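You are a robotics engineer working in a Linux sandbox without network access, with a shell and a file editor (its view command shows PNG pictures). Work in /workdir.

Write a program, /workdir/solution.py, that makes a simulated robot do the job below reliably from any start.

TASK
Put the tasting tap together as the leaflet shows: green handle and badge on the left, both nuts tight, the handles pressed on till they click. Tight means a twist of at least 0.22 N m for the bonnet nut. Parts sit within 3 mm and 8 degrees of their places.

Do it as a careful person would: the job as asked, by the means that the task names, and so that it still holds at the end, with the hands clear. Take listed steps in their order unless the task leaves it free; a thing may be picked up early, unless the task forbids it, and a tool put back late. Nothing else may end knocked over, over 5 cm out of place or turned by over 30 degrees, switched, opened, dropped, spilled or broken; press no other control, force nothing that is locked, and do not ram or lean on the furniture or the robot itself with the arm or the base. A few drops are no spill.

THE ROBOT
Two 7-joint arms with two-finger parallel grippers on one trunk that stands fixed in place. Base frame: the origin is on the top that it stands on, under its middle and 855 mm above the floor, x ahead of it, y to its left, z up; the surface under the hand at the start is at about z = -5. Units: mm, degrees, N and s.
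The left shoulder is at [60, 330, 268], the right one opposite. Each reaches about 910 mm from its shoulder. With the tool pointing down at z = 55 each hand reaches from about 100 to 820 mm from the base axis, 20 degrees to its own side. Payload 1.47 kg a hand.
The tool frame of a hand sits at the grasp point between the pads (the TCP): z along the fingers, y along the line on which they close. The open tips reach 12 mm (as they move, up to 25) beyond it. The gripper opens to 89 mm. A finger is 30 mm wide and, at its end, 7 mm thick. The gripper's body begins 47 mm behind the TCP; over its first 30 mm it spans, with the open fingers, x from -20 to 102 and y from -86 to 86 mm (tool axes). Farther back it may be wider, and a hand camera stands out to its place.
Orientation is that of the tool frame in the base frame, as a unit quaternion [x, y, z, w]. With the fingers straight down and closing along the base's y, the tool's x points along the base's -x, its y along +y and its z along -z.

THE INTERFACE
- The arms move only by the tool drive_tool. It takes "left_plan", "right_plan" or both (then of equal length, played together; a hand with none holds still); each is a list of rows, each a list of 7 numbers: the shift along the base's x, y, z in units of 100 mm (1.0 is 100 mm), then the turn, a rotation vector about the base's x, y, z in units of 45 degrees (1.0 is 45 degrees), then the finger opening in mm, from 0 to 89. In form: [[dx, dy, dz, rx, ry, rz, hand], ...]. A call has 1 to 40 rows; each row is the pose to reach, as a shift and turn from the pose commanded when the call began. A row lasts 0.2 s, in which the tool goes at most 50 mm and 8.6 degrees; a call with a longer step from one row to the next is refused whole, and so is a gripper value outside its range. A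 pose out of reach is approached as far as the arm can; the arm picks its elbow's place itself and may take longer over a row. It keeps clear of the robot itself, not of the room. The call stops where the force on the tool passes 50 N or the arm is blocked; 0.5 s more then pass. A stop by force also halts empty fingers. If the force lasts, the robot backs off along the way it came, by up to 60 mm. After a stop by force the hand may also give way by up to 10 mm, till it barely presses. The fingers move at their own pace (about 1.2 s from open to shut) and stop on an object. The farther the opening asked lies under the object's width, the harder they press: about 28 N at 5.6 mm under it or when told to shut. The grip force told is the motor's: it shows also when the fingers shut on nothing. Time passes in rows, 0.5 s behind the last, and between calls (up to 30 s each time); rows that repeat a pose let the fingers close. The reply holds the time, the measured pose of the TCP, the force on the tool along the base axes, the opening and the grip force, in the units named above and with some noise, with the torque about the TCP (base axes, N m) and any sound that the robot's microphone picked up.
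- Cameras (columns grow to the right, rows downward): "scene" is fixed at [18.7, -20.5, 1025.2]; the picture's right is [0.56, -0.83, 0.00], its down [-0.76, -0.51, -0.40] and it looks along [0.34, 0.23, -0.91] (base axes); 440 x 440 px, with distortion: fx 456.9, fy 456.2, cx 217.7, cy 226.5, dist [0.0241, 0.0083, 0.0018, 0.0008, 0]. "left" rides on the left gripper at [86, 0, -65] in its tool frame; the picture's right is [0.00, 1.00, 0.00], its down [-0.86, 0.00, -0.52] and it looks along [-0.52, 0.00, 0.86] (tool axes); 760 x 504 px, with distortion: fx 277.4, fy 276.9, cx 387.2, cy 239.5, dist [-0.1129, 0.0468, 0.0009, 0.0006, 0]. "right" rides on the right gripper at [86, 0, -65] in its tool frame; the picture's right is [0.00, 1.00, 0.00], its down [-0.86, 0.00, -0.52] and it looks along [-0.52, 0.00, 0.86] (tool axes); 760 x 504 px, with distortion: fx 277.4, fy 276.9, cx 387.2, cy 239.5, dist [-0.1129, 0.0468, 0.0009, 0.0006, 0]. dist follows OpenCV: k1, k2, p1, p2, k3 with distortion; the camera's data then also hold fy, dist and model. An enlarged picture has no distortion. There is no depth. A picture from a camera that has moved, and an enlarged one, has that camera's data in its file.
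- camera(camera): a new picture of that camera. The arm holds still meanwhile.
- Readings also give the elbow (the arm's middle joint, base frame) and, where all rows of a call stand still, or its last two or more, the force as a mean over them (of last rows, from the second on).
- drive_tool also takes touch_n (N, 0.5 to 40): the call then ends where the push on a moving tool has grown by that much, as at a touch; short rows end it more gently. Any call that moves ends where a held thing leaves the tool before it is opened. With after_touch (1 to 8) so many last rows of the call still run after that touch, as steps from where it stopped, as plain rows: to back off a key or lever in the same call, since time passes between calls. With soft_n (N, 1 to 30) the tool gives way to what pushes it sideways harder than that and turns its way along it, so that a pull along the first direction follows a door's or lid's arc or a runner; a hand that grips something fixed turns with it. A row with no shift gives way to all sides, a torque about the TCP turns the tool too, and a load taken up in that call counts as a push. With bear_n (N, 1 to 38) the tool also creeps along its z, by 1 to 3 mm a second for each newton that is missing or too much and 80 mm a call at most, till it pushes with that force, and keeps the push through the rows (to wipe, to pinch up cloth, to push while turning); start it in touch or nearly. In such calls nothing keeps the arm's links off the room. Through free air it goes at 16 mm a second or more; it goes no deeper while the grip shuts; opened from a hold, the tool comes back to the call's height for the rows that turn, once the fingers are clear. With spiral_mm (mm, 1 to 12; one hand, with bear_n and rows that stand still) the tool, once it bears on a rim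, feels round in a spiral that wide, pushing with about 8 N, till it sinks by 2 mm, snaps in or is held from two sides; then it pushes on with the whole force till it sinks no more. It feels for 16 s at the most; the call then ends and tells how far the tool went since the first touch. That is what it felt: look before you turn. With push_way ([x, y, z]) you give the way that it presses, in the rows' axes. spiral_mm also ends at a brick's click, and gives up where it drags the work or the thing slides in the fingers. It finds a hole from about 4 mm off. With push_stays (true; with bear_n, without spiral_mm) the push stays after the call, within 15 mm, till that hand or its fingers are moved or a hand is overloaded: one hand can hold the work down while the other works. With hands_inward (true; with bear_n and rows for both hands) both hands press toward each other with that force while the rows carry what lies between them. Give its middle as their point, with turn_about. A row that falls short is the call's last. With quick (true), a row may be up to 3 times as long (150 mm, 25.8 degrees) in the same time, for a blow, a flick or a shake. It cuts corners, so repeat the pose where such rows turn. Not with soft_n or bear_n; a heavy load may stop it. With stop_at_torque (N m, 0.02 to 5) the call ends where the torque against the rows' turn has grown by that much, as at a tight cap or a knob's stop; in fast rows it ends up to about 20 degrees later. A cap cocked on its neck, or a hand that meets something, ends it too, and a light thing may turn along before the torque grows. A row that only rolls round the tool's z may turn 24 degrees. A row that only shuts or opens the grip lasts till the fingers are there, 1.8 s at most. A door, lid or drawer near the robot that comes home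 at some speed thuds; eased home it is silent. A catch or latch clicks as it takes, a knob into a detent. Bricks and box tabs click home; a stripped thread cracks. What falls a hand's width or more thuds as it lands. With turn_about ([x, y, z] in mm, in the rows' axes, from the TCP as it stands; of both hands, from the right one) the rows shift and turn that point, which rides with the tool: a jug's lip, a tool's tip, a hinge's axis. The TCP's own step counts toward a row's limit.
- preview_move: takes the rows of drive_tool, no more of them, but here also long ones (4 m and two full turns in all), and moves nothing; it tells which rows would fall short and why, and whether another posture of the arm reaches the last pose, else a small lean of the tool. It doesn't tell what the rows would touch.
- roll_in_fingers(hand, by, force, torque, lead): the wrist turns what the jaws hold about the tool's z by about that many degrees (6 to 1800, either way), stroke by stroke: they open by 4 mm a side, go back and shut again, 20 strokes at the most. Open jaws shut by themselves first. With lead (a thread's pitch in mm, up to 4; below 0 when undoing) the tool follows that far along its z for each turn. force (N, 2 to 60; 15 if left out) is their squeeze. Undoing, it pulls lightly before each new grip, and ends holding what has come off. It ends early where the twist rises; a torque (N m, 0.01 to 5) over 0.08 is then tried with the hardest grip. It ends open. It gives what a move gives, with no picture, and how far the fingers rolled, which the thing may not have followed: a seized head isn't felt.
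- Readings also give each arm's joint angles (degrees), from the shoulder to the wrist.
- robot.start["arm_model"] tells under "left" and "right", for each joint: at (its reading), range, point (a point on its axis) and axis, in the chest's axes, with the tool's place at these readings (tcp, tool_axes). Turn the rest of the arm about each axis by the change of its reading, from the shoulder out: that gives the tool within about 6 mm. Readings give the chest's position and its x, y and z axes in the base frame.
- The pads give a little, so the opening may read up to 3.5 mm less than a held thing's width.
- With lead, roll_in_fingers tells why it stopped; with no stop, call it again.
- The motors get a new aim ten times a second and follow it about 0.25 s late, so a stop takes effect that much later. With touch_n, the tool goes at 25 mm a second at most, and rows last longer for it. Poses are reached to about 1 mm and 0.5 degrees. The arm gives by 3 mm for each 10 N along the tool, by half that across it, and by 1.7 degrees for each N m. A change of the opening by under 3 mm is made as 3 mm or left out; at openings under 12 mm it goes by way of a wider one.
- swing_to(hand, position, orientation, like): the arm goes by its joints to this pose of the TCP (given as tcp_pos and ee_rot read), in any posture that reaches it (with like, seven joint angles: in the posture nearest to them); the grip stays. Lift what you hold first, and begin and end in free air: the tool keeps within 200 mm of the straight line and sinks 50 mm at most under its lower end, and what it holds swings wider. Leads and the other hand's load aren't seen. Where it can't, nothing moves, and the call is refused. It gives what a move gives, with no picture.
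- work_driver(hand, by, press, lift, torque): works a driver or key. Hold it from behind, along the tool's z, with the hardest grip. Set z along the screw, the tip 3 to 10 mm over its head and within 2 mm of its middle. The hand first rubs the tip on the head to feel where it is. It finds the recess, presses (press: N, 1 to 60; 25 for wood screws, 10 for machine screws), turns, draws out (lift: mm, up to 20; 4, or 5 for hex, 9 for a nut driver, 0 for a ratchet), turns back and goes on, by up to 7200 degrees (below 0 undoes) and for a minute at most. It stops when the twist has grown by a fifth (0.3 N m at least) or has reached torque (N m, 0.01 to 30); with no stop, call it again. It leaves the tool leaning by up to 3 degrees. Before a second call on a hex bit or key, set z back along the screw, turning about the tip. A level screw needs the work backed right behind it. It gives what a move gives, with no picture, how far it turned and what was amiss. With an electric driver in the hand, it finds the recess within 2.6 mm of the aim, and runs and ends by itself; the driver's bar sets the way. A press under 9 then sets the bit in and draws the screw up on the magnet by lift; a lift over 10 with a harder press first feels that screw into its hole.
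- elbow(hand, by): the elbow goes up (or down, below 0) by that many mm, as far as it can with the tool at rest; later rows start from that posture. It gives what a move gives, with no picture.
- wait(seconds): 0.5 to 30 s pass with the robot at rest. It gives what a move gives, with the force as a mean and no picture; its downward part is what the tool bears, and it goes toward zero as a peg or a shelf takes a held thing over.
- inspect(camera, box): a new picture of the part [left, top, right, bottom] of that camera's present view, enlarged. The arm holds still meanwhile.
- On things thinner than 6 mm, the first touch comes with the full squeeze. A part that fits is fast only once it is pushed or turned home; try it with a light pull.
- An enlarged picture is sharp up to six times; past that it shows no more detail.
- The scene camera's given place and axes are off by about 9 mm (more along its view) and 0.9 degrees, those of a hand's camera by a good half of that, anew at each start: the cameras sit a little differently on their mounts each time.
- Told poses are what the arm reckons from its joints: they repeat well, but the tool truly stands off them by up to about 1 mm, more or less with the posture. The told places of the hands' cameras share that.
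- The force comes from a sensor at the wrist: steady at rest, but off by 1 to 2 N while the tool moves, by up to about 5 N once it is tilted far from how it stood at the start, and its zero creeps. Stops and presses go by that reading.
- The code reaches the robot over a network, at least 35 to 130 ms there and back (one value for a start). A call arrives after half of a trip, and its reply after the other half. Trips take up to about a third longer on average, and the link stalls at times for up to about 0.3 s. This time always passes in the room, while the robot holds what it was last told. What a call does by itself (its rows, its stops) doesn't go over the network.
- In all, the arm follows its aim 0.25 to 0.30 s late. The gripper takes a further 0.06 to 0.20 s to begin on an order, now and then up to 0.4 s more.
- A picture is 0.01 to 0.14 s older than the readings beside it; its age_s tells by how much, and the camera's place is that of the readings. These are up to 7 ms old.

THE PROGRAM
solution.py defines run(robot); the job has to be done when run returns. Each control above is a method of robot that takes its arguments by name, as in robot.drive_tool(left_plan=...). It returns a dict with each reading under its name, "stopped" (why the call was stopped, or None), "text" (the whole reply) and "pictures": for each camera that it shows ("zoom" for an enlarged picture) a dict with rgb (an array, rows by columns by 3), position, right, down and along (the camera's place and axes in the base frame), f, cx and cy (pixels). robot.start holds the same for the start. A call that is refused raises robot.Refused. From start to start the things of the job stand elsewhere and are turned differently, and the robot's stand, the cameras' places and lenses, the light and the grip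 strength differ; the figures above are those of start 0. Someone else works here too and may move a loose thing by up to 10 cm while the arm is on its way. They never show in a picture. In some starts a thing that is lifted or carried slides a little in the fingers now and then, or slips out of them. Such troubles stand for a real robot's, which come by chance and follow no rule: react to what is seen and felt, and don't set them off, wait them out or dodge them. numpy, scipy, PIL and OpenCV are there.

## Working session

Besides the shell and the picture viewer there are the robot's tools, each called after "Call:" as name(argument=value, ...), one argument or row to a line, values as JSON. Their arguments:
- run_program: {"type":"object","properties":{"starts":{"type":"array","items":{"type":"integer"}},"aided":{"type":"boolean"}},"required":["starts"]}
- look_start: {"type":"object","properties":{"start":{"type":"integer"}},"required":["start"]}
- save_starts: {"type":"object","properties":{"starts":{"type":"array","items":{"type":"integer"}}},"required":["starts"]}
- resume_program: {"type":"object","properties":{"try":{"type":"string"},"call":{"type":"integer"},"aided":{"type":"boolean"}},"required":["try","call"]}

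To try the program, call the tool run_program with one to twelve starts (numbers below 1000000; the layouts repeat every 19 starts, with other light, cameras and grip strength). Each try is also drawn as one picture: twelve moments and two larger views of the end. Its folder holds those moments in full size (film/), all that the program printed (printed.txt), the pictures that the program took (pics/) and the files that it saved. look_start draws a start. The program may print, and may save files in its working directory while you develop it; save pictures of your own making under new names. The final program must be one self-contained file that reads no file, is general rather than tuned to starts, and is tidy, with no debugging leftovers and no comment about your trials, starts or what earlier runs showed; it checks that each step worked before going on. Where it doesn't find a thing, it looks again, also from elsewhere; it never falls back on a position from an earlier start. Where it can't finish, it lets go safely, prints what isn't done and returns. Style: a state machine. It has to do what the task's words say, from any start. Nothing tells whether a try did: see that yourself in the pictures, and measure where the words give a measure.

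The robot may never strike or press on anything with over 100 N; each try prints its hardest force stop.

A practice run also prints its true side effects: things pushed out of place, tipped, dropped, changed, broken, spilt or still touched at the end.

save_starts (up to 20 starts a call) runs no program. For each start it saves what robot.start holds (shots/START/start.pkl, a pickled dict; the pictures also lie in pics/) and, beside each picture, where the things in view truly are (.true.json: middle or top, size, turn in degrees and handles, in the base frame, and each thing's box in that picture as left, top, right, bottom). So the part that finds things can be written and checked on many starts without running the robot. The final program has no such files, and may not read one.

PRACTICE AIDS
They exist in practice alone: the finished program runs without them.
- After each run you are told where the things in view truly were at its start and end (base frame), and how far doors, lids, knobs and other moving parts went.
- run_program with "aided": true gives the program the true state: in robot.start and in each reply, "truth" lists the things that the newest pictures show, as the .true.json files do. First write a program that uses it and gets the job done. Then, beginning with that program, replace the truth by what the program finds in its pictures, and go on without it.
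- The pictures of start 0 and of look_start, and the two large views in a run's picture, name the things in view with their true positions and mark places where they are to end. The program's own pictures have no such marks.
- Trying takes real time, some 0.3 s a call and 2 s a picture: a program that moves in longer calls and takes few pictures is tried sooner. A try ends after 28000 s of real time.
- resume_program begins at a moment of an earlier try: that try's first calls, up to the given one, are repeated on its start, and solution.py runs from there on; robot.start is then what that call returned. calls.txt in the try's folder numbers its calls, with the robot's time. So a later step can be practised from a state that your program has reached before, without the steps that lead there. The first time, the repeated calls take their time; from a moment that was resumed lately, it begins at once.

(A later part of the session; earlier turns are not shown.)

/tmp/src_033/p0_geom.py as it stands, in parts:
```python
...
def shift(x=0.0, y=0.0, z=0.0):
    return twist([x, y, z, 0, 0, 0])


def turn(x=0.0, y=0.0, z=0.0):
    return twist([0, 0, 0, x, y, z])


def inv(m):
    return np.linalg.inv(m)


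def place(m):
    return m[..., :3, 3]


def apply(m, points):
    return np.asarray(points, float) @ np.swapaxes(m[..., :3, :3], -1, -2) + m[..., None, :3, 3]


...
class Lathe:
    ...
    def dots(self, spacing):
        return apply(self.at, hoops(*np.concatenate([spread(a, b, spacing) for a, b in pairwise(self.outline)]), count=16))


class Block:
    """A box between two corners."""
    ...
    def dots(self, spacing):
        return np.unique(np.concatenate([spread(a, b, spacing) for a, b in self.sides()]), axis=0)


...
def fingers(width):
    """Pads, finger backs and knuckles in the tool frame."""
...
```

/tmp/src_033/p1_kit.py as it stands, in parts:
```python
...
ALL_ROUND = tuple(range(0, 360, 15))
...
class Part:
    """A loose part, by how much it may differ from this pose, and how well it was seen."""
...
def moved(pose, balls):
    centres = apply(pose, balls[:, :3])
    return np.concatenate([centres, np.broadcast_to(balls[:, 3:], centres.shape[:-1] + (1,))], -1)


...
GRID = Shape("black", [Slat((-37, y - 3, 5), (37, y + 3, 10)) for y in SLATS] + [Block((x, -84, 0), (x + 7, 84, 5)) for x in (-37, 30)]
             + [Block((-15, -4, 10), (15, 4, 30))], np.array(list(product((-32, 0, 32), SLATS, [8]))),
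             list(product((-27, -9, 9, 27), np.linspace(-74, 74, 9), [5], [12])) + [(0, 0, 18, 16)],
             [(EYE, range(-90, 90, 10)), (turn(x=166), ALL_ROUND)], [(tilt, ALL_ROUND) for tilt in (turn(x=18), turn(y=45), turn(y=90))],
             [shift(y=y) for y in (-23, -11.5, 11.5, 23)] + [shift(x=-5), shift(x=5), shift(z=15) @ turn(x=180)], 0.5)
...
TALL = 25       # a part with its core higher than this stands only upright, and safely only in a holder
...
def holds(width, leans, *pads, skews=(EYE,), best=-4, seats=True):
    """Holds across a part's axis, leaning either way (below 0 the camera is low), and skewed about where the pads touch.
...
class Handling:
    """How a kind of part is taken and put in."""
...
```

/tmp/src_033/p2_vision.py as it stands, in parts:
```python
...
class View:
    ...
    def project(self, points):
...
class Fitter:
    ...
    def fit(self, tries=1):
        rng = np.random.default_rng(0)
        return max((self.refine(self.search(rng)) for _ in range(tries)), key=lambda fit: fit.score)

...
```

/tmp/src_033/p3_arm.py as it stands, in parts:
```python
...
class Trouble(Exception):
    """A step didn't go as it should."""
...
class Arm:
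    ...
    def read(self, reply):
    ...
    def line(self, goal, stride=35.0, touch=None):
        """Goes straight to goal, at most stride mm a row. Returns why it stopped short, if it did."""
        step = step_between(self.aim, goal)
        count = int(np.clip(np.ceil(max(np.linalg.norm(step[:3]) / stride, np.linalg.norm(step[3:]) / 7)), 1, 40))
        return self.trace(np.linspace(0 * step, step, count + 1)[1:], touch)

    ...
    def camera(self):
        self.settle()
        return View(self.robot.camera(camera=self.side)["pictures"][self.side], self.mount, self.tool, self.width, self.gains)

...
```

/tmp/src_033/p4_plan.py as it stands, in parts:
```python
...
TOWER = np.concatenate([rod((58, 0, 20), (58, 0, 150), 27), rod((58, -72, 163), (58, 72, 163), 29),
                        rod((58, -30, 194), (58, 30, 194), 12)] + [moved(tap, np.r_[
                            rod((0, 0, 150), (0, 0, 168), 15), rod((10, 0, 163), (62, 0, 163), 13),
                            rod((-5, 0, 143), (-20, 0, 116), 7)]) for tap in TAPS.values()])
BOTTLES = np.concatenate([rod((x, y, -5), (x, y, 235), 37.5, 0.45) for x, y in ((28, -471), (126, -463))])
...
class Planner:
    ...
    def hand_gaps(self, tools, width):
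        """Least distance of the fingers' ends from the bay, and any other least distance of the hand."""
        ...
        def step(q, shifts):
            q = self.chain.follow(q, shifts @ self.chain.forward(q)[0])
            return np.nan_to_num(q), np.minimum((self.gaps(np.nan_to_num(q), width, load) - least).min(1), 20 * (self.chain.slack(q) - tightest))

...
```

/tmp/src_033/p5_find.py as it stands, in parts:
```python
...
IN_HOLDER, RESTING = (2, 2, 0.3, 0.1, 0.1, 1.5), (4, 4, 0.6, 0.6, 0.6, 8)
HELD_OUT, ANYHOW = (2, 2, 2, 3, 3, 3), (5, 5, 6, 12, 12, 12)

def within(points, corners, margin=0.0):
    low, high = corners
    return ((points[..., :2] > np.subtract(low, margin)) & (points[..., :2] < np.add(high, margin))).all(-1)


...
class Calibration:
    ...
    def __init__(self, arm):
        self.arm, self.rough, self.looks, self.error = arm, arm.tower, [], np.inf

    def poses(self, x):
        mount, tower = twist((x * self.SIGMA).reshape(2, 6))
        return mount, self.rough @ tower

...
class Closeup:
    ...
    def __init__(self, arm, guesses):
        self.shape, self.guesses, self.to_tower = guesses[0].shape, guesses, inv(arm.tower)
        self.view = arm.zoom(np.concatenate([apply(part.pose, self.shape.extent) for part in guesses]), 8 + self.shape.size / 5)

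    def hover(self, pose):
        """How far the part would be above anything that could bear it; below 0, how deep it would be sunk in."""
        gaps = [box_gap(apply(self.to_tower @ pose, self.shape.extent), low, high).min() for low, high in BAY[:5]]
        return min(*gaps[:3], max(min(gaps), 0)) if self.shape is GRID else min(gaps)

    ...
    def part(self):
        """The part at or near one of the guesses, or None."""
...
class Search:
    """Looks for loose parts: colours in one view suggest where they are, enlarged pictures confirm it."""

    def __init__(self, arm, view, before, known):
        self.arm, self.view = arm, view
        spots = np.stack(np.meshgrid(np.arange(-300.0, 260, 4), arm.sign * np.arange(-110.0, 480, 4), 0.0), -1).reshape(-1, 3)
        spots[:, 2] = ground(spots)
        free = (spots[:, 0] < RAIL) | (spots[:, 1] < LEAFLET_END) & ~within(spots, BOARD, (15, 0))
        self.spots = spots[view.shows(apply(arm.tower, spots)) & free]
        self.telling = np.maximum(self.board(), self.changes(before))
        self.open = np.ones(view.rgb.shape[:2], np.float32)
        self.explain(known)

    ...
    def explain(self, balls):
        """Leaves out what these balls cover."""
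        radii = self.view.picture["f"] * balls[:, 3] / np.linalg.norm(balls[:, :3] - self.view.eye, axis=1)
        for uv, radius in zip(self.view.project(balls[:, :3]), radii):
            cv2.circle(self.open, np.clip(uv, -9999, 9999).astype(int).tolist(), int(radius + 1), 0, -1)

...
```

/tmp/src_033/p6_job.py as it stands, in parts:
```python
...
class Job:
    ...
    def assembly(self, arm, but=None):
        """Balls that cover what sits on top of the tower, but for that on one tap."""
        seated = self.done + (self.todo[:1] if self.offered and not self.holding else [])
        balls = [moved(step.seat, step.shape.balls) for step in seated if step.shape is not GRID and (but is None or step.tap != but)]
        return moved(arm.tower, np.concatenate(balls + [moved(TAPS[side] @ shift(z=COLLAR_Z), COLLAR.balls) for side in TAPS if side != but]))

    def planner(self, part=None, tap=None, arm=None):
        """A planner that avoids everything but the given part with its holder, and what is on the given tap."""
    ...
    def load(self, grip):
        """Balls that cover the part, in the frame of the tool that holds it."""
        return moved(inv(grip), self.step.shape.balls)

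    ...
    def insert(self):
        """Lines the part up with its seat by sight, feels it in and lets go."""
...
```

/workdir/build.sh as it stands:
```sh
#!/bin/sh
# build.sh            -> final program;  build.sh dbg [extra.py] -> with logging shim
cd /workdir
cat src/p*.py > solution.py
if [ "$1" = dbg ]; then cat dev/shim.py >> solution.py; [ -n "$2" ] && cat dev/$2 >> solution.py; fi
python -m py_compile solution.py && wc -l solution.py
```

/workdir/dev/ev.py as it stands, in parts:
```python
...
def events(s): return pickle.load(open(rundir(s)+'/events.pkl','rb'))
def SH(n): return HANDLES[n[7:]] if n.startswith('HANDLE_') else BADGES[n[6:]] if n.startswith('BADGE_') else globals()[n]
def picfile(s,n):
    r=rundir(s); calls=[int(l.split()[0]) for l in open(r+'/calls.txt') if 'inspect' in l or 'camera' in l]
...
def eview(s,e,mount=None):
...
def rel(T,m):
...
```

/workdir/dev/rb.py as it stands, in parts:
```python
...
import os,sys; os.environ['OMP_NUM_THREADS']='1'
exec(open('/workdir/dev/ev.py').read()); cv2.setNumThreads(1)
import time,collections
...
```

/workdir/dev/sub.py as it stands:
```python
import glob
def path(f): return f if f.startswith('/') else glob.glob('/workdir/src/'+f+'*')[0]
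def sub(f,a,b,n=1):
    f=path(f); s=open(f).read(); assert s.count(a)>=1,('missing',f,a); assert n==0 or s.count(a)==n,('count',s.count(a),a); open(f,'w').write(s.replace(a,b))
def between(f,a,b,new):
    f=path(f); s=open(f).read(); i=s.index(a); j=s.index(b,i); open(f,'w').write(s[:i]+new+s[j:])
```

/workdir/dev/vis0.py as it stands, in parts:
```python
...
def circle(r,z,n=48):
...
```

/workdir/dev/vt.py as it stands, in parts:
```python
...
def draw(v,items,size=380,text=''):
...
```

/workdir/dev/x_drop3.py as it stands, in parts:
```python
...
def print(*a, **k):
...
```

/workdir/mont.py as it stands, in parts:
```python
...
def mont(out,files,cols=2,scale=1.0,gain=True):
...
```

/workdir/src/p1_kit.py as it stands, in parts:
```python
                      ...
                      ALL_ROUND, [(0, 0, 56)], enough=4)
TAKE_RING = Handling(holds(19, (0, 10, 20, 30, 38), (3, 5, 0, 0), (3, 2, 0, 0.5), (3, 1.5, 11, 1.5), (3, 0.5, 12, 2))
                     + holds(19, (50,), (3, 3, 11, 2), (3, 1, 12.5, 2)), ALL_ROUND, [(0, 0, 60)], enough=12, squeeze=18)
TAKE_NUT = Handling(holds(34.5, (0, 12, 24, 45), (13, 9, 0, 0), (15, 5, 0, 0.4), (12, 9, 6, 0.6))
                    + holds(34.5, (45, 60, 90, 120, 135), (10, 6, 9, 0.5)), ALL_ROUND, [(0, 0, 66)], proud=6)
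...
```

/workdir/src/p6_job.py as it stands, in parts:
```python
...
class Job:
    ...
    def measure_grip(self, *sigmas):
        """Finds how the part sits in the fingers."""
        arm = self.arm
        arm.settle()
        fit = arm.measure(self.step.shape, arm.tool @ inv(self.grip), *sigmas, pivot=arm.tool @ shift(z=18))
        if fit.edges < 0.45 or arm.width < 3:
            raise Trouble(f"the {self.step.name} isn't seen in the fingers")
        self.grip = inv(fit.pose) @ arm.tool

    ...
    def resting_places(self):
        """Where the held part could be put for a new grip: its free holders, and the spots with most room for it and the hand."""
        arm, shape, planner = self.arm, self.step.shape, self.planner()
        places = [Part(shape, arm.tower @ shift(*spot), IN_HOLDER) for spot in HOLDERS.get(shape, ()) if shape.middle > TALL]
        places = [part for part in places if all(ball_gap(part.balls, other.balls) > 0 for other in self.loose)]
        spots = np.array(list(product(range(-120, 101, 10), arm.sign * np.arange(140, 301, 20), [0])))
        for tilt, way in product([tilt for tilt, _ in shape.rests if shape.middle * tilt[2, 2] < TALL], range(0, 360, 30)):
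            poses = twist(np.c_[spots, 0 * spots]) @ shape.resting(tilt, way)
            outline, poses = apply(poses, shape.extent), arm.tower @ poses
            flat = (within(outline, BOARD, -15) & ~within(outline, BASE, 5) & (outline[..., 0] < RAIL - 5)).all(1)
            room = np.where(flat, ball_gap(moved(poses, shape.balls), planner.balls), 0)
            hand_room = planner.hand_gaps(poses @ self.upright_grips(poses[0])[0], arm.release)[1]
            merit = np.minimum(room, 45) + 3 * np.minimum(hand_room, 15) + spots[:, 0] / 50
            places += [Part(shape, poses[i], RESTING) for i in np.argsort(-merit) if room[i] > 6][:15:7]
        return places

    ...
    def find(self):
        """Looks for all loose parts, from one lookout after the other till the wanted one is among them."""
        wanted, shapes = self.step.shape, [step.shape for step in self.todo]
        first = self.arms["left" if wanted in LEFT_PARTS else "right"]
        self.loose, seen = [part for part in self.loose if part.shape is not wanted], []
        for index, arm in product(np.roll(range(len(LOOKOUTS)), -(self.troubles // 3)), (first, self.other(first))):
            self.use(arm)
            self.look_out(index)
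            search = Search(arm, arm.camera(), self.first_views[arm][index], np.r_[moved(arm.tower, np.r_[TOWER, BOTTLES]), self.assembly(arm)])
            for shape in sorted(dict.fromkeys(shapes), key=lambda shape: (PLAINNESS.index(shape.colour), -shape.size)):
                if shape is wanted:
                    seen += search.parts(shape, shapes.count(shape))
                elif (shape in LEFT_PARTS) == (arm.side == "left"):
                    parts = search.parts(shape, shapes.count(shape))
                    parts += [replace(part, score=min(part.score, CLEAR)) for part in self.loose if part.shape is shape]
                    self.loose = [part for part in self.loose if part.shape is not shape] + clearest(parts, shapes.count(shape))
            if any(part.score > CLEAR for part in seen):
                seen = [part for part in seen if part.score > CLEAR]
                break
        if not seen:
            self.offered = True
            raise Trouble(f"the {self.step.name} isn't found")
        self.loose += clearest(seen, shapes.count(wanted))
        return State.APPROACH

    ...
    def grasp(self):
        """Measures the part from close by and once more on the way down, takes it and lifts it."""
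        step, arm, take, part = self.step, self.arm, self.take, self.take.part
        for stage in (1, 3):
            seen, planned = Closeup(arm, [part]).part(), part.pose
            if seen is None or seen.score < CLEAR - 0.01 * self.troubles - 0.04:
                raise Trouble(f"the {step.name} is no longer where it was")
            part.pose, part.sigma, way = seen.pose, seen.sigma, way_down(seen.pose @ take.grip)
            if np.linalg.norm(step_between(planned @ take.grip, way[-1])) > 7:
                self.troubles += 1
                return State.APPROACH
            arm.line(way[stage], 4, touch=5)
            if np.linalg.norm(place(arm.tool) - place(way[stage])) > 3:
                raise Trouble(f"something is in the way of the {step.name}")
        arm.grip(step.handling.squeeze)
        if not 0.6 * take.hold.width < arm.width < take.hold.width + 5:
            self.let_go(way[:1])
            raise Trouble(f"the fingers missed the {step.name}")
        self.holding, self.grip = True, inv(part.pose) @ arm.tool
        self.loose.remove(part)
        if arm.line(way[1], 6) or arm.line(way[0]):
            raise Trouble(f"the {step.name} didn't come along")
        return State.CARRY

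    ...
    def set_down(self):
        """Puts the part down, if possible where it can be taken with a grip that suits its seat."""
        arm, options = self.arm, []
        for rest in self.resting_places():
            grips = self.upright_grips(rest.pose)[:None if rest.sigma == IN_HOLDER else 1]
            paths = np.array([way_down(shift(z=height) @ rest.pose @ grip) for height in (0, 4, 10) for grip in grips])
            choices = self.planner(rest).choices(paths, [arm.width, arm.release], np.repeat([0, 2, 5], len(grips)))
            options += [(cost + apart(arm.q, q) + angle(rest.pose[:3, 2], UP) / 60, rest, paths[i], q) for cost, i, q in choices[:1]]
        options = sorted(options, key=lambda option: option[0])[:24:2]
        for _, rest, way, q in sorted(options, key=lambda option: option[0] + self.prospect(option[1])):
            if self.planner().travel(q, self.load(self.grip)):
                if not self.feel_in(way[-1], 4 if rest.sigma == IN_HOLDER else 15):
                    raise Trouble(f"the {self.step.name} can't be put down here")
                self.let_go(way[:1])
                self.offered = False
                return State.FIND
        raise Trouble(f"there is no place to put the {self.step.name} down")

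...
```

View /tmp/a.png

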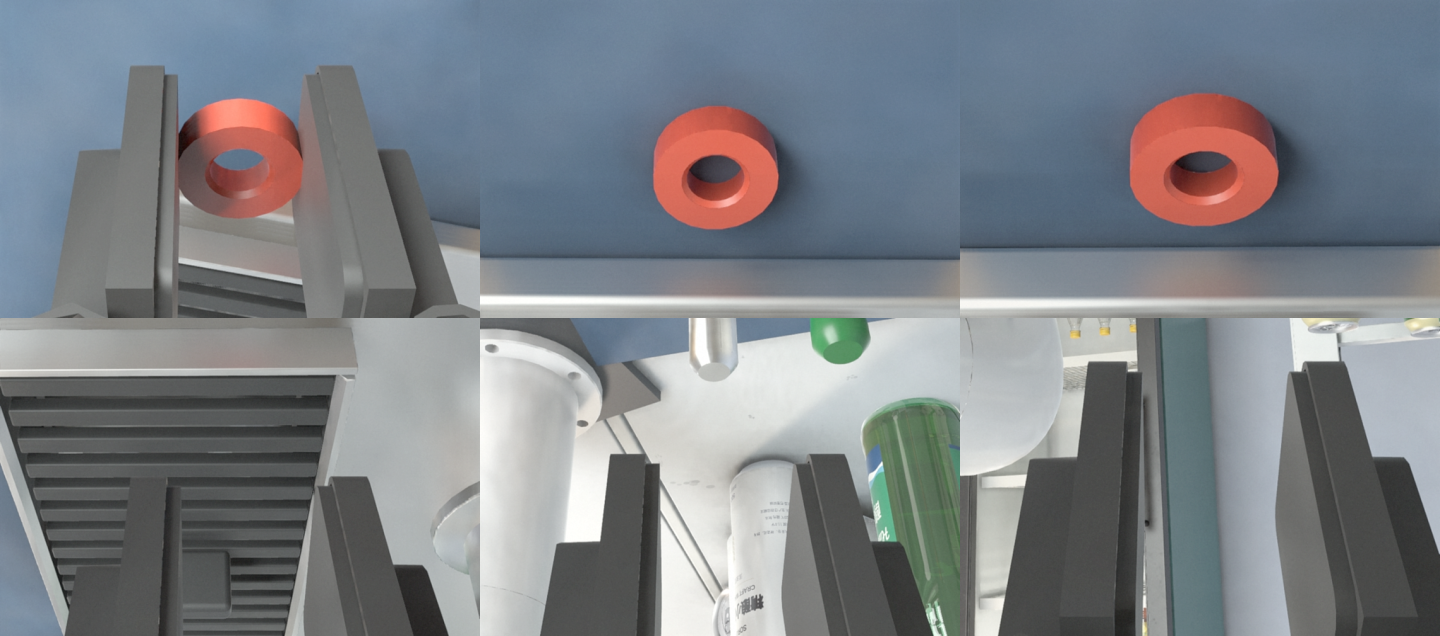

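```bash
cd /workdir && cat runs/0[23][234680]_*/log.txt | awk '/STATE/{st=$4} (st=="carry"||st=="insert")&&$3=="fit"&&$4=="RING"{print $(NF-2),$(NF-1),$NF}' | awk '{e=substr($1,2)+0;c=substr($2,2)+0; if(e>0.7) print c}' | sort -n | head -12 | tr '\n' ' '; cat > /tmp/e2.py <<'E'
import sys; sys.path.insert(0,'/workdir/dev')
from sub import *
between('p1','TAKE_RING =','TAKE_NUT','''TAKE_RING = Handling(holds(19, (0, 10, 20, 30, 38), (3, 5, 0, 0), (3, 2, 0, 0.5), (3, 1.3, 12, 1.5))
                     + holds(19, (38, 50), (3, 3, 11, 2), (3, 1.5, 13, 2)), ALL_ROUND, [(0, 0, 60)], enough=12, squeeze=18)
''')
sub('p6','''        """Finds how the part sits in the fingers."""
''','''        """Finds how the part sits in the fingers. They don't shut on a soft part, so only its colour tells that it is there."""
''')
sub('p6','''        if fit.edges < 0.45 or arm.width < 3:
''','''        self.holding = fit.colour > 0.1 if self.step.handling.squeeze else arm.width > 3
        if fit.edges < 0.45 or not self.holding:
''')
sub('p6','''            if np.linalg.norm(place(arm.tool) - place(way[stage])) > 3:
                raise Trouble(f"something is in the way of the {step.name}")
''','''            if np.linalg.norm(place(arm.tool) - place(way[stage])) > 3:
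                raise Trouble(f"something is in the way of the {step.name}")
        under_tips = self.planner(part).hand_gaps(arm.aim[None], take.hold.width)[0][0]
        if under_tips < 3 and part.sigma != IN_HOLDER:      # a flat part needs all of the pads that it can get
            arm.line(shift(z=-under_tips - 0.5) @ arm.aim, 2, touch=3)
''')
sub('p6','''        """Where the held part could be put for a new grip: its free holders, and the spots with most room for it and the hand."""
''','''        """Where the held part could be put for a new grip: its free holders, and the spots with most room for it and the hand.
        There it lies in a way in which it can rest, or else just as it is held."""
''')
sub('p6','''        for tilt, way in product([tilt for tilt, _ in shape.rests if shape.middle * tilt[2, 2] < TALL], range(0, 360, 30)):
''','''        tilts = [(tilt, RESTING) for tilt, _ in shape.rests if shape.middle * tilt[2, 2] < TALL]
        as_held = turn(x=180) @ inv(self.grip) @ shift(*place(self.grip))
        for (tilt, sigma), way in product(tilts + [(as_held, ANYHOW)], range(0, 360, 30)):
''')
sub('p6','places += [Part(shape, poses[i], RESTING) for i','places += [Part(shape, poses[i], sigma) for i')
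sub('p6','''for height in (0, 4, 10) for grip in grips])
            choices = self.planner(rest).choices(paths, [arm.width, arm.release], np.repeat([0, 2, 5], len(grips)))
''','''for height in (0, 4, 10, 20) for grip in grips])
            penalty = np.repeat([0, 2, 5, 30], len(grips)) + 60 * (rest.sigma == ANYHOW)
            choices = self.planner(rest).choices(paths, [arm.width, arm.release], penalty)
''')
E
python /tmp/e2.py && ./build.sh dbg; cat /tmp/rb_run.log; pgrep -f rb.py | wc -l; python dev/rb.py rep | tr -d "'" | cut -c1-230; cat dev/mc.py; cat dev/x_drop3.py
```

```text
0 0.12 0.12 0.12 0.12 0.12 0.12 0.12 0.13 0.13 0.13 0.13 1914 solution.py
3
BADGE_green find n 368 cpu 2.9 ok 122 [0.45 0.47 0.66] off 12 [8_:09:780 A0.76 14, 0_:24:511 A0.67 16, 0_:28:478 H0.66 12] false 37 [0_:28:582 A0.60, 0_:28:716 A0.58, 0_:28:811 A0.58] miss 53 [8_:01:828, 8_:01:859, 8_:03:759]
BADGE_green grasp n 87 cpu 3.1 ok 83 [0.55 0.68 0.8 ] off 2 [0_:28:485 H0.59 13, 0_:28:494 H0.54 14] false 2 [0_:24:759 A0.51, 0_:24:753 A0.49] miss 0 []
BADGE_white find n 363 cpu 2.4 ok 142 [0.59 0.67 0.75] off 15 [0_:37:920 A0.89 10, 8_:13:1484 A0.89 9, 0_:32:804 A0.81 8] false 25 [0_:32:1164 A0.72, 0_:30:924 A0.69, 0_:30:835 A0.65] miss 9 [8_:09:1022, 8_:13:1372, 8_:18:991]
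BADGE_white grasp n 72 cpu 3.5 ok 64 [0.59 0.69 0.85] off 1 [0_:28:1043 R0.96 11] false 4 [0_:30:873 A0.70, 0_:30:929 A0.63, 0_:30:861 A0.62] miss 1 [8_:13:1491]
GRID find n 122 cpu 4.5 ok 52 [0.46 0.53 0.74] off 20 [8_:00:182 A0.84 11, 0_:30:116 A0.70 11, 0_:30:174 A0.70 14] false 10 [8_:03:309 A0.71, 8_:09:148 A0.68, 8_:13:221 A0.54] miss 17 [8_:03:118, 8_:03:121, 8_:03:288]
GRID grasp n 82 cpu 3.3 ok 74 [0.53 0.67 0.76] off 7 [8_:13:420 A0.69 4, 8_:09:124 A0.68 12, 8_:09:130 A0.67 11] false 0 [] miss 1 [8_:13:233]
HANDLE_green find n 175 cpu 1.4 ok 87 [0.46 0.54 0.75] off 0 [] false 0 [] miss 32 [8_:01:1380, 8_:03:985, 8_:03:1080]
HANDLE_green grasp n 38 cpu 1.2 ok 38 [0.7  0.73 0.81] off 0 [] false 0 [] miss 0 []
HANDLE_white find n 248 cpu 1.1 ok 43 [0.59 0.76 0.85] off 0 [] false 0 [] miss 18 [8_:03:1083, 8_:03:1221, 8_:03:1222]
HANDLE_white grasp n 6 cpu 0.2 ok 4 [0.83 0.84 0.85] off 0 [] false 0 [] miss 0 []
LEVER find n 632 cpu 1.5 ok 111 [0.48 0.54 0.7 ] off 9 [8_:09:553 A0.74 21, 0_:28:237 A0.60 8, 8_:01:545 R0.57 14] false 93 [0_:28:248 R0.74, 0_:37:212 R0.70, 8_:13:612 R0.69] miss 35 [8_:01:368, 8_:01:370, 8_:01:405]
LEVER grasp n 84 cpu 0.8 ok 67 [0.46 0.64 0.75] off 11 [0_:37:467 R0.79 6, 0_:37:461 A0.77 6, 0_:28:330 A0.76 11] false 0 [] miss 0 []
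NUT find n 81 cpu 3.1 ok 80 [0.58 0.78 0.84] off 1 [0_:30:251 A0.62 9] false 0 [] miss 0 []
NUT grasp n 40 cpu 1.0 ok 40 [0.77 0.83 0.88] off 0 [] false 0 [] miss 0 []
RING find n 101 cpu 0.3 ok 84 [0.63 0.73 0.82] off 0 [] false 7 [8_:03:114 A0.59, 8_:13:321 A0.57, 8_:13:243 A0.57] miss 4 [8_:03:135, 8_:03:136, 8_:13:184]
RING grasp n 40 cpu 0.1 ok 40 [0.86 0.89 0.93] off 0 [] false 0 [] miss 0 []
# Monte Carlo of dropped poses in the fake: python dev/mc.py LAYOUT 'step name' N SEED x0 x1 y0 y1 [restindex]
import sys; A=sys.argv[1:]; sys.argv=sys.argv[:1]
exec(open('/workdir/dev/fu.py').read())
import copy
n,name,N,seed=int(A[0]),A[1],int(A[2]),int(A[3]); box=np.array(A[4:8],float)
D.f=open(f'/tmp/mc_{n}.txt','w'); job=until(n,'approach',name,skip=True); rng=np.random.default_rng(seed); sh=job.step.shape
q0={h:a.q for h,a in job.arms.items()}; P0=[p[1].copy() for p in R.P]; mine=[p for p in R.P if p[0] is sh and p[1][2,3]<100][0]
_print=print
def print(*a,**k): _print(*a,**(k or dict(file=D.f)))
for i in range(N):
    for p,m in zip(R.P,P0): p[1]=m.copy()
    for h in q0:
        for a in (R.A[h],job.arms[h]): setq(a,q0[h]); a.width=a.opening=40
    R.held={}; job.holding=False; job.begin_step(); job.loose=[Part(p[0],p[1],RESTING,1.) for p in R.P if p is not mine and p[1][2,3]<100 and not (p[0] is GRID and sh is not GRID)]
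    while True:
        m=shift(rng.uniform(*box[:2]),rng.uniform(*box[2:]))@sh.resting(sh.rests[int(A[8]) if len(A)>8 else -1][0],rng.uniform(0,360)); e=apply(m,sh.extent); g=ground(e)
        if np.ptp(g)>0: continue
        m=shift(z=g[0])@m; pl=job.planner()
        if ball_gap(moved(R.T@m,sh.balls),pl.balls)>-4 and pl.bay_gap(apply(R.T@m,sh.extent)).min()>-.1: break
    if os.environ.get('I') and str(i) not in os.environ['I'].split(): continue
    mine[1]=R.T@m; st=State.FIND; tr=[]; t=time.process_time()
    Search.parts=lambda s,shape,count:[Part(shape,p[1],RESTING,1.) for p in R.P if p[0] is shape and (inv(R.T)@p[1])[1,3]*s.arm.sign>-30 and p[1][2,3]<100]
    try:
        while st is not State.INSERT and job.troubles<6:
            was=st; D.state=st.name.lower(); log("STATE",D.state)
            try: st=getattr(job,st.name.lower())()
            except Trouble as e: tr.append(str(e)[-14:].replace(' ','_')); job.troubles+=1; st=State.FIND if was is State.DRAG else State.RECOVER; continue
            if was in (State.DRAG,State.SET_DOWN): tr.append(was.name[:4]+str(along(inv(R.T)@mine[1],sh.middle)[:2].round().astype(int)))
            if was is State.SET_DOWN: mine[1]=shift(z=-apply(inv(R.T)@mine[1],sh.extent)[:,2].min())@mine[1]
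            if was is State.SET_DOWN and sh is GRID:
                k=inv(R.T)@mine[1]; up=k[2,2]>-0.05; y=k[:3,1] if abs(k[2,1])<abs(k[2,0]) else np.cross(UP,k[:3,0]); tr.append('up' if up else 'down')
                mine[1]=R.T@shift(*place(k)[:2])@sh.resting(sh.rests[1-up][0],heading(y)-90)
        res='ok' if st is State.INSERT else 'LOOP'
    except Trouble as e: res='FAIL '+str(e)[-25:]
    if res!='ok' or os.environ.get('V') or any('DRAG' in x for x in tr): _print(i,along(m,sh.middle).round().astype(int),'@%.0f'%heading(m[:3,2]),*tr,res,'%.0fs'%(time.process_time()-t),flush=True)

# ---- emulated drops: parts are let fall several times
import random
random.seed()
D.left = {'drip grid': 1, 'right lever': 1, 'green badge': 3, 'white badge': 3}
D.origin = {}; Job.PATIENCE = 8
_insert, _grasp, _finish = Job.insert, Job.grasp, Job.finish
def _g(self):
    D.origin.setdefault(self.step.name, place(inv(self.arm.tower) @ self.take.part.pose)); return _grasp(self)
def _i(self):
    st, arm = self.step, self.arm
    if D.left.get(st.name):
        D.left[st.name] -= 1; a, b = D.origin[st.name], place(st.seat); self.troubles = 0; high = random.random() < (.3 if 'badge' in st.name else .8); flip = False
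        for k in range(14):
            t = random.uniform(0.1, 1) if high else 0
            p = a + t * (b - a) + [random.uniform(-6, 6), random.uniform(-6, 6), 0]
            p[2] = (random.uniform(130, 200) + 100 * t if high else random.uniform(25, 90)) + 5 * k
            poses = [shift(*p)]
            if flip and k < 8: poses = [shift(random.uniform(20, 90), random.uniform(170, 270), 130 + 15 * k) @ turn(z=z) @ turn(y=y) for z in range(-40, 41, 20) for y in (-98, 98)]
            ways = [(m, g) for m in poses for g in st.handling.alike(self.grip)]
            i = self.go([[m @ g] for m, g in ways])
            if i is not None:
                w = arm.opening; log('DROP', st.name, _rel(arm.tool @ inv(self.grip)))
                arm.grip(min(arm.width + 14, 89)); arm.grip(w); self.troubles = 0; raise Trouble('dropped ' + st.name)
    return _insert(self)
def _fin(self):
    if self.todo and len(self.first_views) == 2:
        st = self.todo.pop(0); print('GAVE UP', st.name); log('GAVEUP', st.name); self.begin_step()
        if self.holding: self.let_go([])
        if st.shape is LEVER: self.todo = [s for s in self.todo if s.tap != st.tap]
        if self.todo and 'handle' not in self.step.name: return State.FIND
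    return _finish(self)
def _tight(self): self.done.append(self.todo.pop(0)); self.begin_step(); return State.FIND
Job.insert, Job.grasp, Job.finish, Job.tighten = _i, _g, _fin, _tight
_print = print
def print(*a, **k):
    if k or str(a[0]).startswith(('GAVE', 'Not', 'The')): _print(*a, **k)
_check = Job.check
def _c(self):
    r = _check(self); return State.DONE if 'handle' in self.step.name else r
Job.check = _c
```

```bash
cd /workdir && cat > /tmp/v8.py <<'E'
exec(open('/workdir/dev/ev.py').read())
L=[]
for r in sorted(glob.glob('/workdir/runs/02[468]_*')+glob.glob('/workdir/runs/03[023]_*')):
    for e in events(r):
        if e[0]=='fit' and e[2]['shape']=='RING' and e[2]['state'] in('carry','insert') and e[2]['pivot'] is not None and e[2]['sigma'][1]==0.5 and e[2]['edges']>.6: L.append((e[2]['colour'],r,e))
L.sort(key=lambda x:x[0]); print(len(L),np.percentile([x[0] for x in L],[0,2,5,10,25,50]),min(x[2][2]['edges'] for x in L))
ims=[cv2.resize(cv2.imread(picfile(r,e[1])),(380,252)) for c,r,e in L[:8:2]]; cv2.imwrite('/tmp/a.png',np.hstack(ims)); print([(r[-12:],e[1]) for c,r,e in L[:8:2]])
E
python /tmp/v8.py
```

```text
188 [0.12 0.13 0.15 0.17 0.21 0.29] 0.8660035668954695
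[('030_start220', 281), ('032_start135', 198), ('026_start112', 187), ('/024_start61', 188)]
```

View /tmp/a.png

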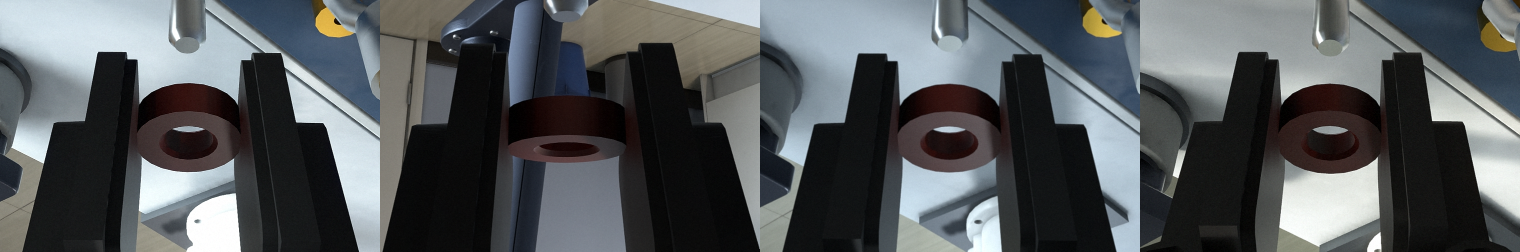

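```bash
cd /workdir && cat > /tmp/e3.py <<'E'
import sys; sys.path.insert(0,'/workdir/dev')
from sub import *
sub('p6',"so only its colour tells that it is there.","so only the picture tells that it is gone.")
sub('p6','''        self.holding = fit.colour > 0.1 if self.step.handling.squeeze else arm.width > 3
        if fit.edges < 0.45 or not self.holding:
''','''        self.holding = (fit.edges > 0.65 or fit.colour > 0.1) if self.step.handling.squeeze else arm.width > 3
        if fit.edges < 0.45 or not self.holding:
''')
E
python /tmp/e3.py && ./build.sh dbg; cat dev/x_drop2.py | head -12; V=1 timeout 550 python dev/mc.py 13 'right seal ring' 14 1 -110 40 60 135
```

```text
1914 solution.py

# ---- emulated drops: parts are let fall several times
import random
random.seed()
D.left = {'drip grid': 3, 'right lever': 1, 'right seal ring': 1, 'right bonnet nut': 1, 'green badge': 2, 'white badge': 2, 'green handle': 2, 'white handle': 2}
D.origin = {}; Job.PATIENCE = 8
_insert, _grasp, _finish = Job.insert, Job.grasp, Job.finish
def _g(self):
    D.origin.setdefault(self.step.name, place(inv(self.arm.tower) @ self.take.part.pose)); return _grasp(self)
def _i(self):
    st, arm = self.step, self.arm
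    if D.left.get(st.name):
0 [-33 131   5] @0 ok 2s
1 [32 83 17] @0 ok 2s
2 [-106  117    5] @0 ok 2s
3 [-61 119   5] @0 ok 2s
4 [-42  70  26] @0 DRAG[-54 115] ok 7s
5 [ 34 114   5] @0 ok 2s
6 [-68  72  26] @0 ok 2s
7 [-33  69  26] @0 DRAG[-27 114] ok 6s
8 [-88 121   5] @0 ok 2s
9 [ 8 74 17] @0 DRAG[ -4 119] ok 5s
10 [-81  66  26] @0 ok 3s
11 [ 19 126   5] @0 ok 2s
12 [-69  61  26] @0 ok 3s
13 [ -2 123   5] @0 ok 3s
```

```bash
cd /workdir && while pgrep -f 'dev/rb.py run' >/dev/null && [ $((i+=1)) -lt 55 ]; do sleep 10; done; ps aux | grep 'rb.py' | head -4 | cut -c1-150; cat /tmp/rb_run.log; ls -la /tmp/rb_out.pkl /tmp/rb_before.pkl
```

```text
agent    15576  0.0  0.0   4320  2672 ?        S    13:21   0:00 grep rb.py
-rw-r--r-- 1 agent agent 615834 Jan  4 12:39 /tmp/rb_before.pkl
-rw-r--r-- 1 agent agent 615834 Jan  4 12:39 /tmp/rb_out.pkl
```

```bash
cd /workdir && V=1 timeout 570 python dev/mc.py 9 'white badge' 14 1 40 135 -165 -105
```

```text
0 [  59 -149    4] @-90 ok 1s
1 [ 114 -128    4] @-30 DRAG[ 109 -146] SET_[-110 -240] ok 35s
2 [  72 -132    4] @71 SET_[-110 -200] SET_[-120 -220] ok 50s
3 [  80 -125    4] @164 DRAG[  69 -140] SET_[-110 -200] ok 28s
4 [  50 -153    4] @102 SET_[-120 -220] ok 23s
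5 [ 112 -129    4] @-30 SET_[ -80 -220] ok 32s
6 [ 106 -135    4] @28 SET_[-110 -220] ok 22s
7 [  58 -141    4] @83 SET_[-110 -200] SET_[-120 -220] ok 52s
8 [  74 -127    4] @137 DRAG[  89 -138] SET_[-110 -200] ok 30s
9 [  76 -135    4] @6 DRAG[  48 -171] ok 3s
10 [  52 -152    4] @-158 SET_[ -90 -220] ok 27s
11 [  44 -155    4] @69 SET_[ -90 -220] ok 24s
12 [ 102 -129    4] @12 SET_[ -90 -200] ok 26s
13 [  81 -124    4] @56 DRAG[  70 -138] SET_[-110 -200] ok 27s
```

```bash
cd /workdir && while pgrep -f 'dev/rb.py run' >/dev/null && [ $((i+=1)) -lt 50 ]; do sleep 10; done; cat > /tmp/c.py <<'E'
import pickle,collections
A=pickle.load(open('/tmp/rb_before.pkl','rb')); B=pickle.load(open('/tmp/rb_out.pkl','rb'))
def cls(o): return '-' if not o['score'] else ('ok' if o['err']<8 else 'off' if o['err']<30 else 'false')+('C' if o['score']>.62 else '')
C=collections.defaultdict(list)
for a,b in zip(A,B):
    if cls(a)!=cls(b): C[a['shape'][:5],cls(a),cls(b)].append(f"{a['run'][-3:]}:{a['n']}:{a['state'][0]}")
for k in sorted(C): print(*k,len(C[k]),*C[k][:3])
E
python /tmp/c.py; sed -e "s/^D.left = .*/D.left = {'drip grid': 1, 'left lever': 1, 'right lever': 1, 'left seal ring': 1, 'right seal ring': 2, 'right bonnet nut': 1, 'green badge': 1, 'white badge': 2, 'white handle': 1}/" -e 's/; Job.PATIENCE = 8//' dev/x_drop2.py > dev/x_drop4.py; sed -n 12,40p dev/x_drop4.py | cut -c1-210
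```

```text
BADGE false - 61 201:784:f 201:830:f 201:832:f
BADGE falseC - 2 230:835:f 230:929:g
BADGE falseC false 3 230:873:g 230:924:f 232:1164:f
BADGE off - 4 201:863:f 201:905:f 213:1174:f
BADGE off offC 2 228:485:g 228:494:g
BADGE off okC 1 237:768:f
BADGE offC off 1 224:511:f
BADGE offC okC 1 213:1194:f
BADGE ok - 4 213:1158:f 228:567:f 228:583:f
BADGE ok off 4 213:1186:f 221:926:f 221:973:f
BADGE ok offC 1 221:899:f
BADGE ok okC 7 220:322:f 221:258:f 221:295:f
BADGE okC - 1 220:463:f
BADGE okC off 4 220:476:f 221:947:f 221:1000:f
BADGE okC offC 2 221:878:f 221:889:f
BADGE okC ok 5 213:1204:g 213:1207:g 218:995:f
GRID - ok 1 209:149:f
GRID false - 4 203:131:f 209:150:f 213:166:f
GRID false ok 1 203:117:f
GRID false okC 1 230:114:f
GRID falseC false 1 203:309:f
GRID falseC okC 1 209:148:f
GRID off - 4 203:282:f 213:223:f 218:169:f
GRID off ok 1 203:281:f
GRID offC - 1 218:172:f
GRID ok - 2 203:283:f 218:170:f
GRID okC ok 1 201:217:f
HANDL - false 1 203:1404:f
HANDL ok okC 3 221:311:f 232:280:f 232:543:f
HANDL okC ok 1 213:1619:f
LEVER - false 6 201:496:f 201:606:f 218:528:f
LEVER false - 16 201:371:f 201:373:f 201:389:f
LEVER false falseC 3 218:659:f 232:391:f 237:384:f
LEVER falseC false 3 201:406:f 213:643:f 237:312:f
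LEVER off - 3 201:562:f 201:576:f 228:237:f
LEVER off ok 2 201:404:f 201:651:f
LEVER offC off 1 228:321:g
LEVER ok off 2 228:236:f 228:269:f
LEVER ok offC 1 228:309:g
LEVER ok okC 6 201:471:f 213:70:f 213:224:f
LEVER okC off 1 228:315:g
LEVER okC offC 2 228:303:f 228:348:f
LEVER okC ok 2 218:249:f 237:454:f
    if D.left.get(st.name):
        D.left[st.name] -= 1; a, b = D.origin[st.name], place(st.seat); self.troubles = 0; high = random.random() < .5; flip = st.shape is GRID and D.left[st.name] < 2
        for k in range(14):
            t = random.uniform(0.1, 1) if high else 0
            p = a + t * (b - a) + [random.uniform(-15, 15), random.uniform(-15, 15), 0]
            p[2] = (random.uniform(130, 200) + 100 * t if high else random.uniform(45, 110)) + 5 * k
            poses = [shift(*p)]
            if flip and k < 8: poses = [shift(random.uniform(20, 90), random.uniform(170, 270), 130 + 15 * k) @ turn(z=z) @ turn(y=y) for z in range(-40, 41, 20) for y in (-98, 98)]
            ways = [(m, g) for m in poses for g in st.handling.alike(self.grip)]
            i = self.go([[m @ g] for m, g in ways])
            if i is not None:
                w = arm.opening; log('DROP', st.name, _rel(arm.tool @ inv(self.grip)))
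                arm.grip(min(arm.width + 14, 89)); arm.grip(w); self.troubles = 0; raise Trouble('dropped ' + st.name)
    return _insert(self)
def _fin(self):
    if self.todo and len(self.first_views) == 2:
        st = self.todo.pop(0); print('GAVE UP', st.name); log('GAVEUP', st.name); self.begin_step()
        if self.holding: self.let_go([])
        if st.shape is LEVER: self.todo = [s for s in self.todo if s.tap != st.tap]
        if self.todo: return State.FIND
    return _finish(self)
def _tight(self): self.done.append(self.todo.pop(0)); self.begin_step(); return State.FIND
Job.insert, Job.grasp, Job.finish, Job.tighten = _i, _g, _fin, _tight
_print = print
def print(*a, **k):
    if k or str(a[0]).startswith(('GAVE', 'Not', 'The')): _print(*a, **k)
```

```bash
cd /workdir && cat > /tmp/v9.py <<'E'
exec(open('/workdir/dev/ev.py').read())
A=pickle.load(open('/tmp/rb_before.pkl','rb')); B=pickle.load(open('/tmp/rb_out.pkl','rb')); C=pickle.load(open('/tmp/rb_cases.pkl','rb')); top=[];bot=[]
for a,b,c in zip(A,B,C):
    k=f"{a['run'][-3:]}:{a['n']}"
    if k in sys.argv[1:]:
        v=eview(c['run'],c['e']); print(k,*[rel(c['e'][2]['tower'],o['pose']) if o['score'] else None for o in(a,b)])
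        for L,o in((top,a),(bot,b)): L.append(draw(v,[(SH(o['shape']),o['pose'] if o['score'] else a['pose'])],220,f"{k} {o['score']:.2f}"))
os.path.exists('/tmp/a.png') and os.remove('/tmp/a.png'); mont('/tmp/a.png',top+bot,len(top),1,False)
E
python /tmp/v9.py 220:463 221:947 221:878 213:1204 228:315 228:303 218:659 237:384
```

```text
213:1204 (153.6,-148.1,42.9 tilt 123.2@118) (154.2,-148.6,44.2 tilt 123.2@118)
218:659 (-14.5,-88.0,21.8 tilt 86.9@-178) (-13.9,-92.5,29.1 tilt 86.9@-178)
220:463 (73.7,-36.7,29.8 tilt 111.4@7) None
221:878 (135.9,-232.7,9.6 tilt 90.3@-114) (135.2,-233.5,13.1 tilt 90.3@-113)
221:947 (136.3,-232.2,9.2 tilt 90.9@-113) (89.0,-243.8,26.7 tilt 94.2@-43)
228:303 (144.9,114.5,6.4 tilt 90.0@135) (137.9,112.8,20.9 tilt 89.7@135)
228:315 (144.0,114.3,16.0 tilt 94.8@134) (143.0,115.6,25.3 tilt 101.5@135)
237:384 (-96.9,-25.8,25.6 tilt 96.0@-89) (-97.0,-26.3,28.5 tilt 92.4@-89)
```

View /tmp/a.png

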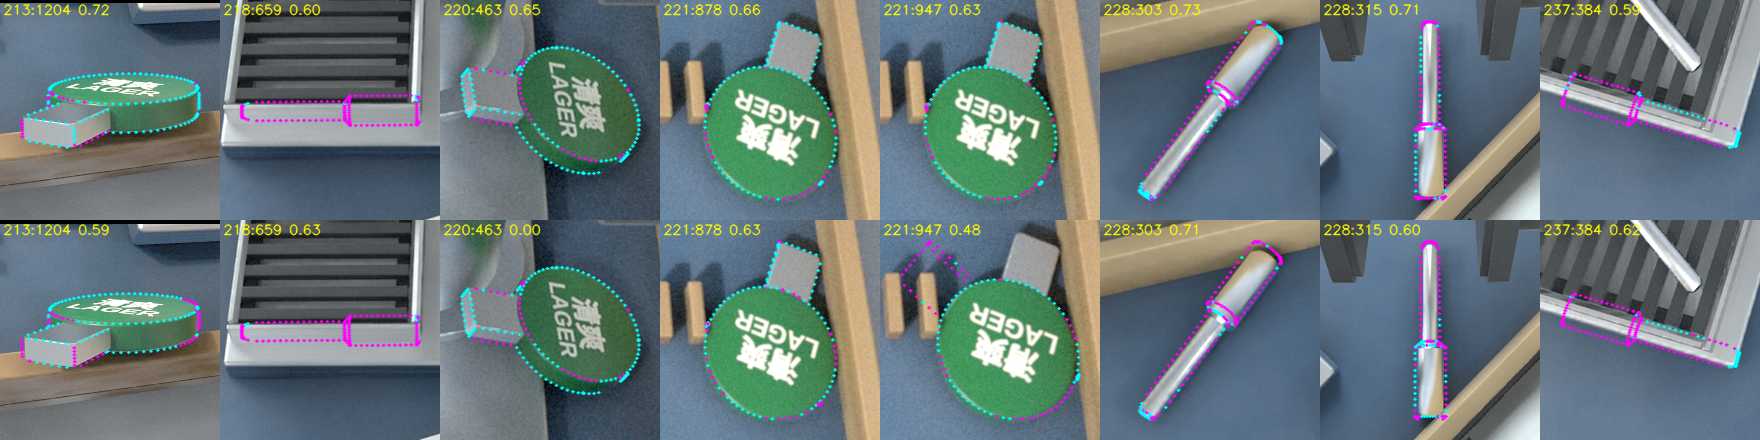

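```bash
cd /workdir && cat > /tmp/e4.py <<'E'
import sys; sys.path.insert(0,'/workdir/dev')
from sub import *
sub('p5'," if self.shape is GRID else min(gaps)","")
sub('p5','''

def within(''','''TRAY_RIM = np.insert(Block((-97, -88, 19), (-14, 88, 19)).dots(6), 3, 7, 1)       # it shines like a lying lever


def within(''')
sub('p6','''            search = Search(arm, arm.camera(), self.first_views[arm][index], np.r_[moved(arm.tower, np.r_[TOWER, BOTTLES]), self.assembly(arm)])
''','''            search = Search(arm, arm.camera(), self.first_views[arm][index], self.assembly(arm))
''')
sub('p5','def __init__(self, arm, view, before, known):','def __init__(self, arm, view, before, assembly):')
sub('p5','self.explain(known)','self.explain(np.r_[moved(arm.tower, np.r_[TOWER, TRAY_RIM, BOTTLES]), assembly])')
E
python /tmp/e4.py; head -9 src/p5_find.py; cat > /tmp/v10.py <<'E'
exec(open('/workdir/dev/ev.py').read())
ims=[]
for r,n in [('030_start228',303),('030_start228',315),('030_start221',878),('032_start136',378)]:
    e=next(e for e in events(r) if e[0]=='fit' and e[1]==n); v=eview(r,e); T=e[2]['tower']; im=(255*(cv2.imread(picfile(r,n))/255.)**.6).astype(np.uint8)
    for x,z,c in((140,0,(0,0,255)),(145,0,(0,255,255)),(150,0,(0,255,0)),(140,26,(255,0,255)),(155,26,(255,255,0))):
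        for u in v.project(apply(T,[(x,y,z) for y in range(-340,341,4)])): cv2.circle(im,tuple(np.clip(u,-9999,9999).astype(int).tolist()),2,c,-1)
    ims.append(cv2.resize(im,(480,318),interpolation=cv2.INTER_AREA)); print(apply(inv(T),[v.eye]))
cv2.imwrite('/tmp/a.png',np.vstack([np.hstack(ims[:2]),np.hstack(ims[2:])]))
E
python /tmp/v10.py
```

```text
# ---------------------------------------------------------------- finding things

# How far a part may be shifted and turned from where it is thought to be
IN_HOLDER, RESTING = (2, 2, 0.3, 0.1, 0.1, 1.5), (4, 4, 0.6, 0.6, 0.6, 8)
HELD_OUT, ANYHOW = (2, 2, 2, 3, 3, 3), (5, 5, 6, 12, 12, 12)
TRAY_RIM = np.insert(Block((-97, -88, 19), (-14, 88, 19)).dots(6), 3, 7, 1)       # it shines like a lying lever


def within(points, corners, margin=0.0):
[[-121.67  111.5   455.83]]
[[121.41 144.29 198.87]]
[[  21.76 -372.53  458.49]]
[[-117.02 -146.13  453.18]]
```

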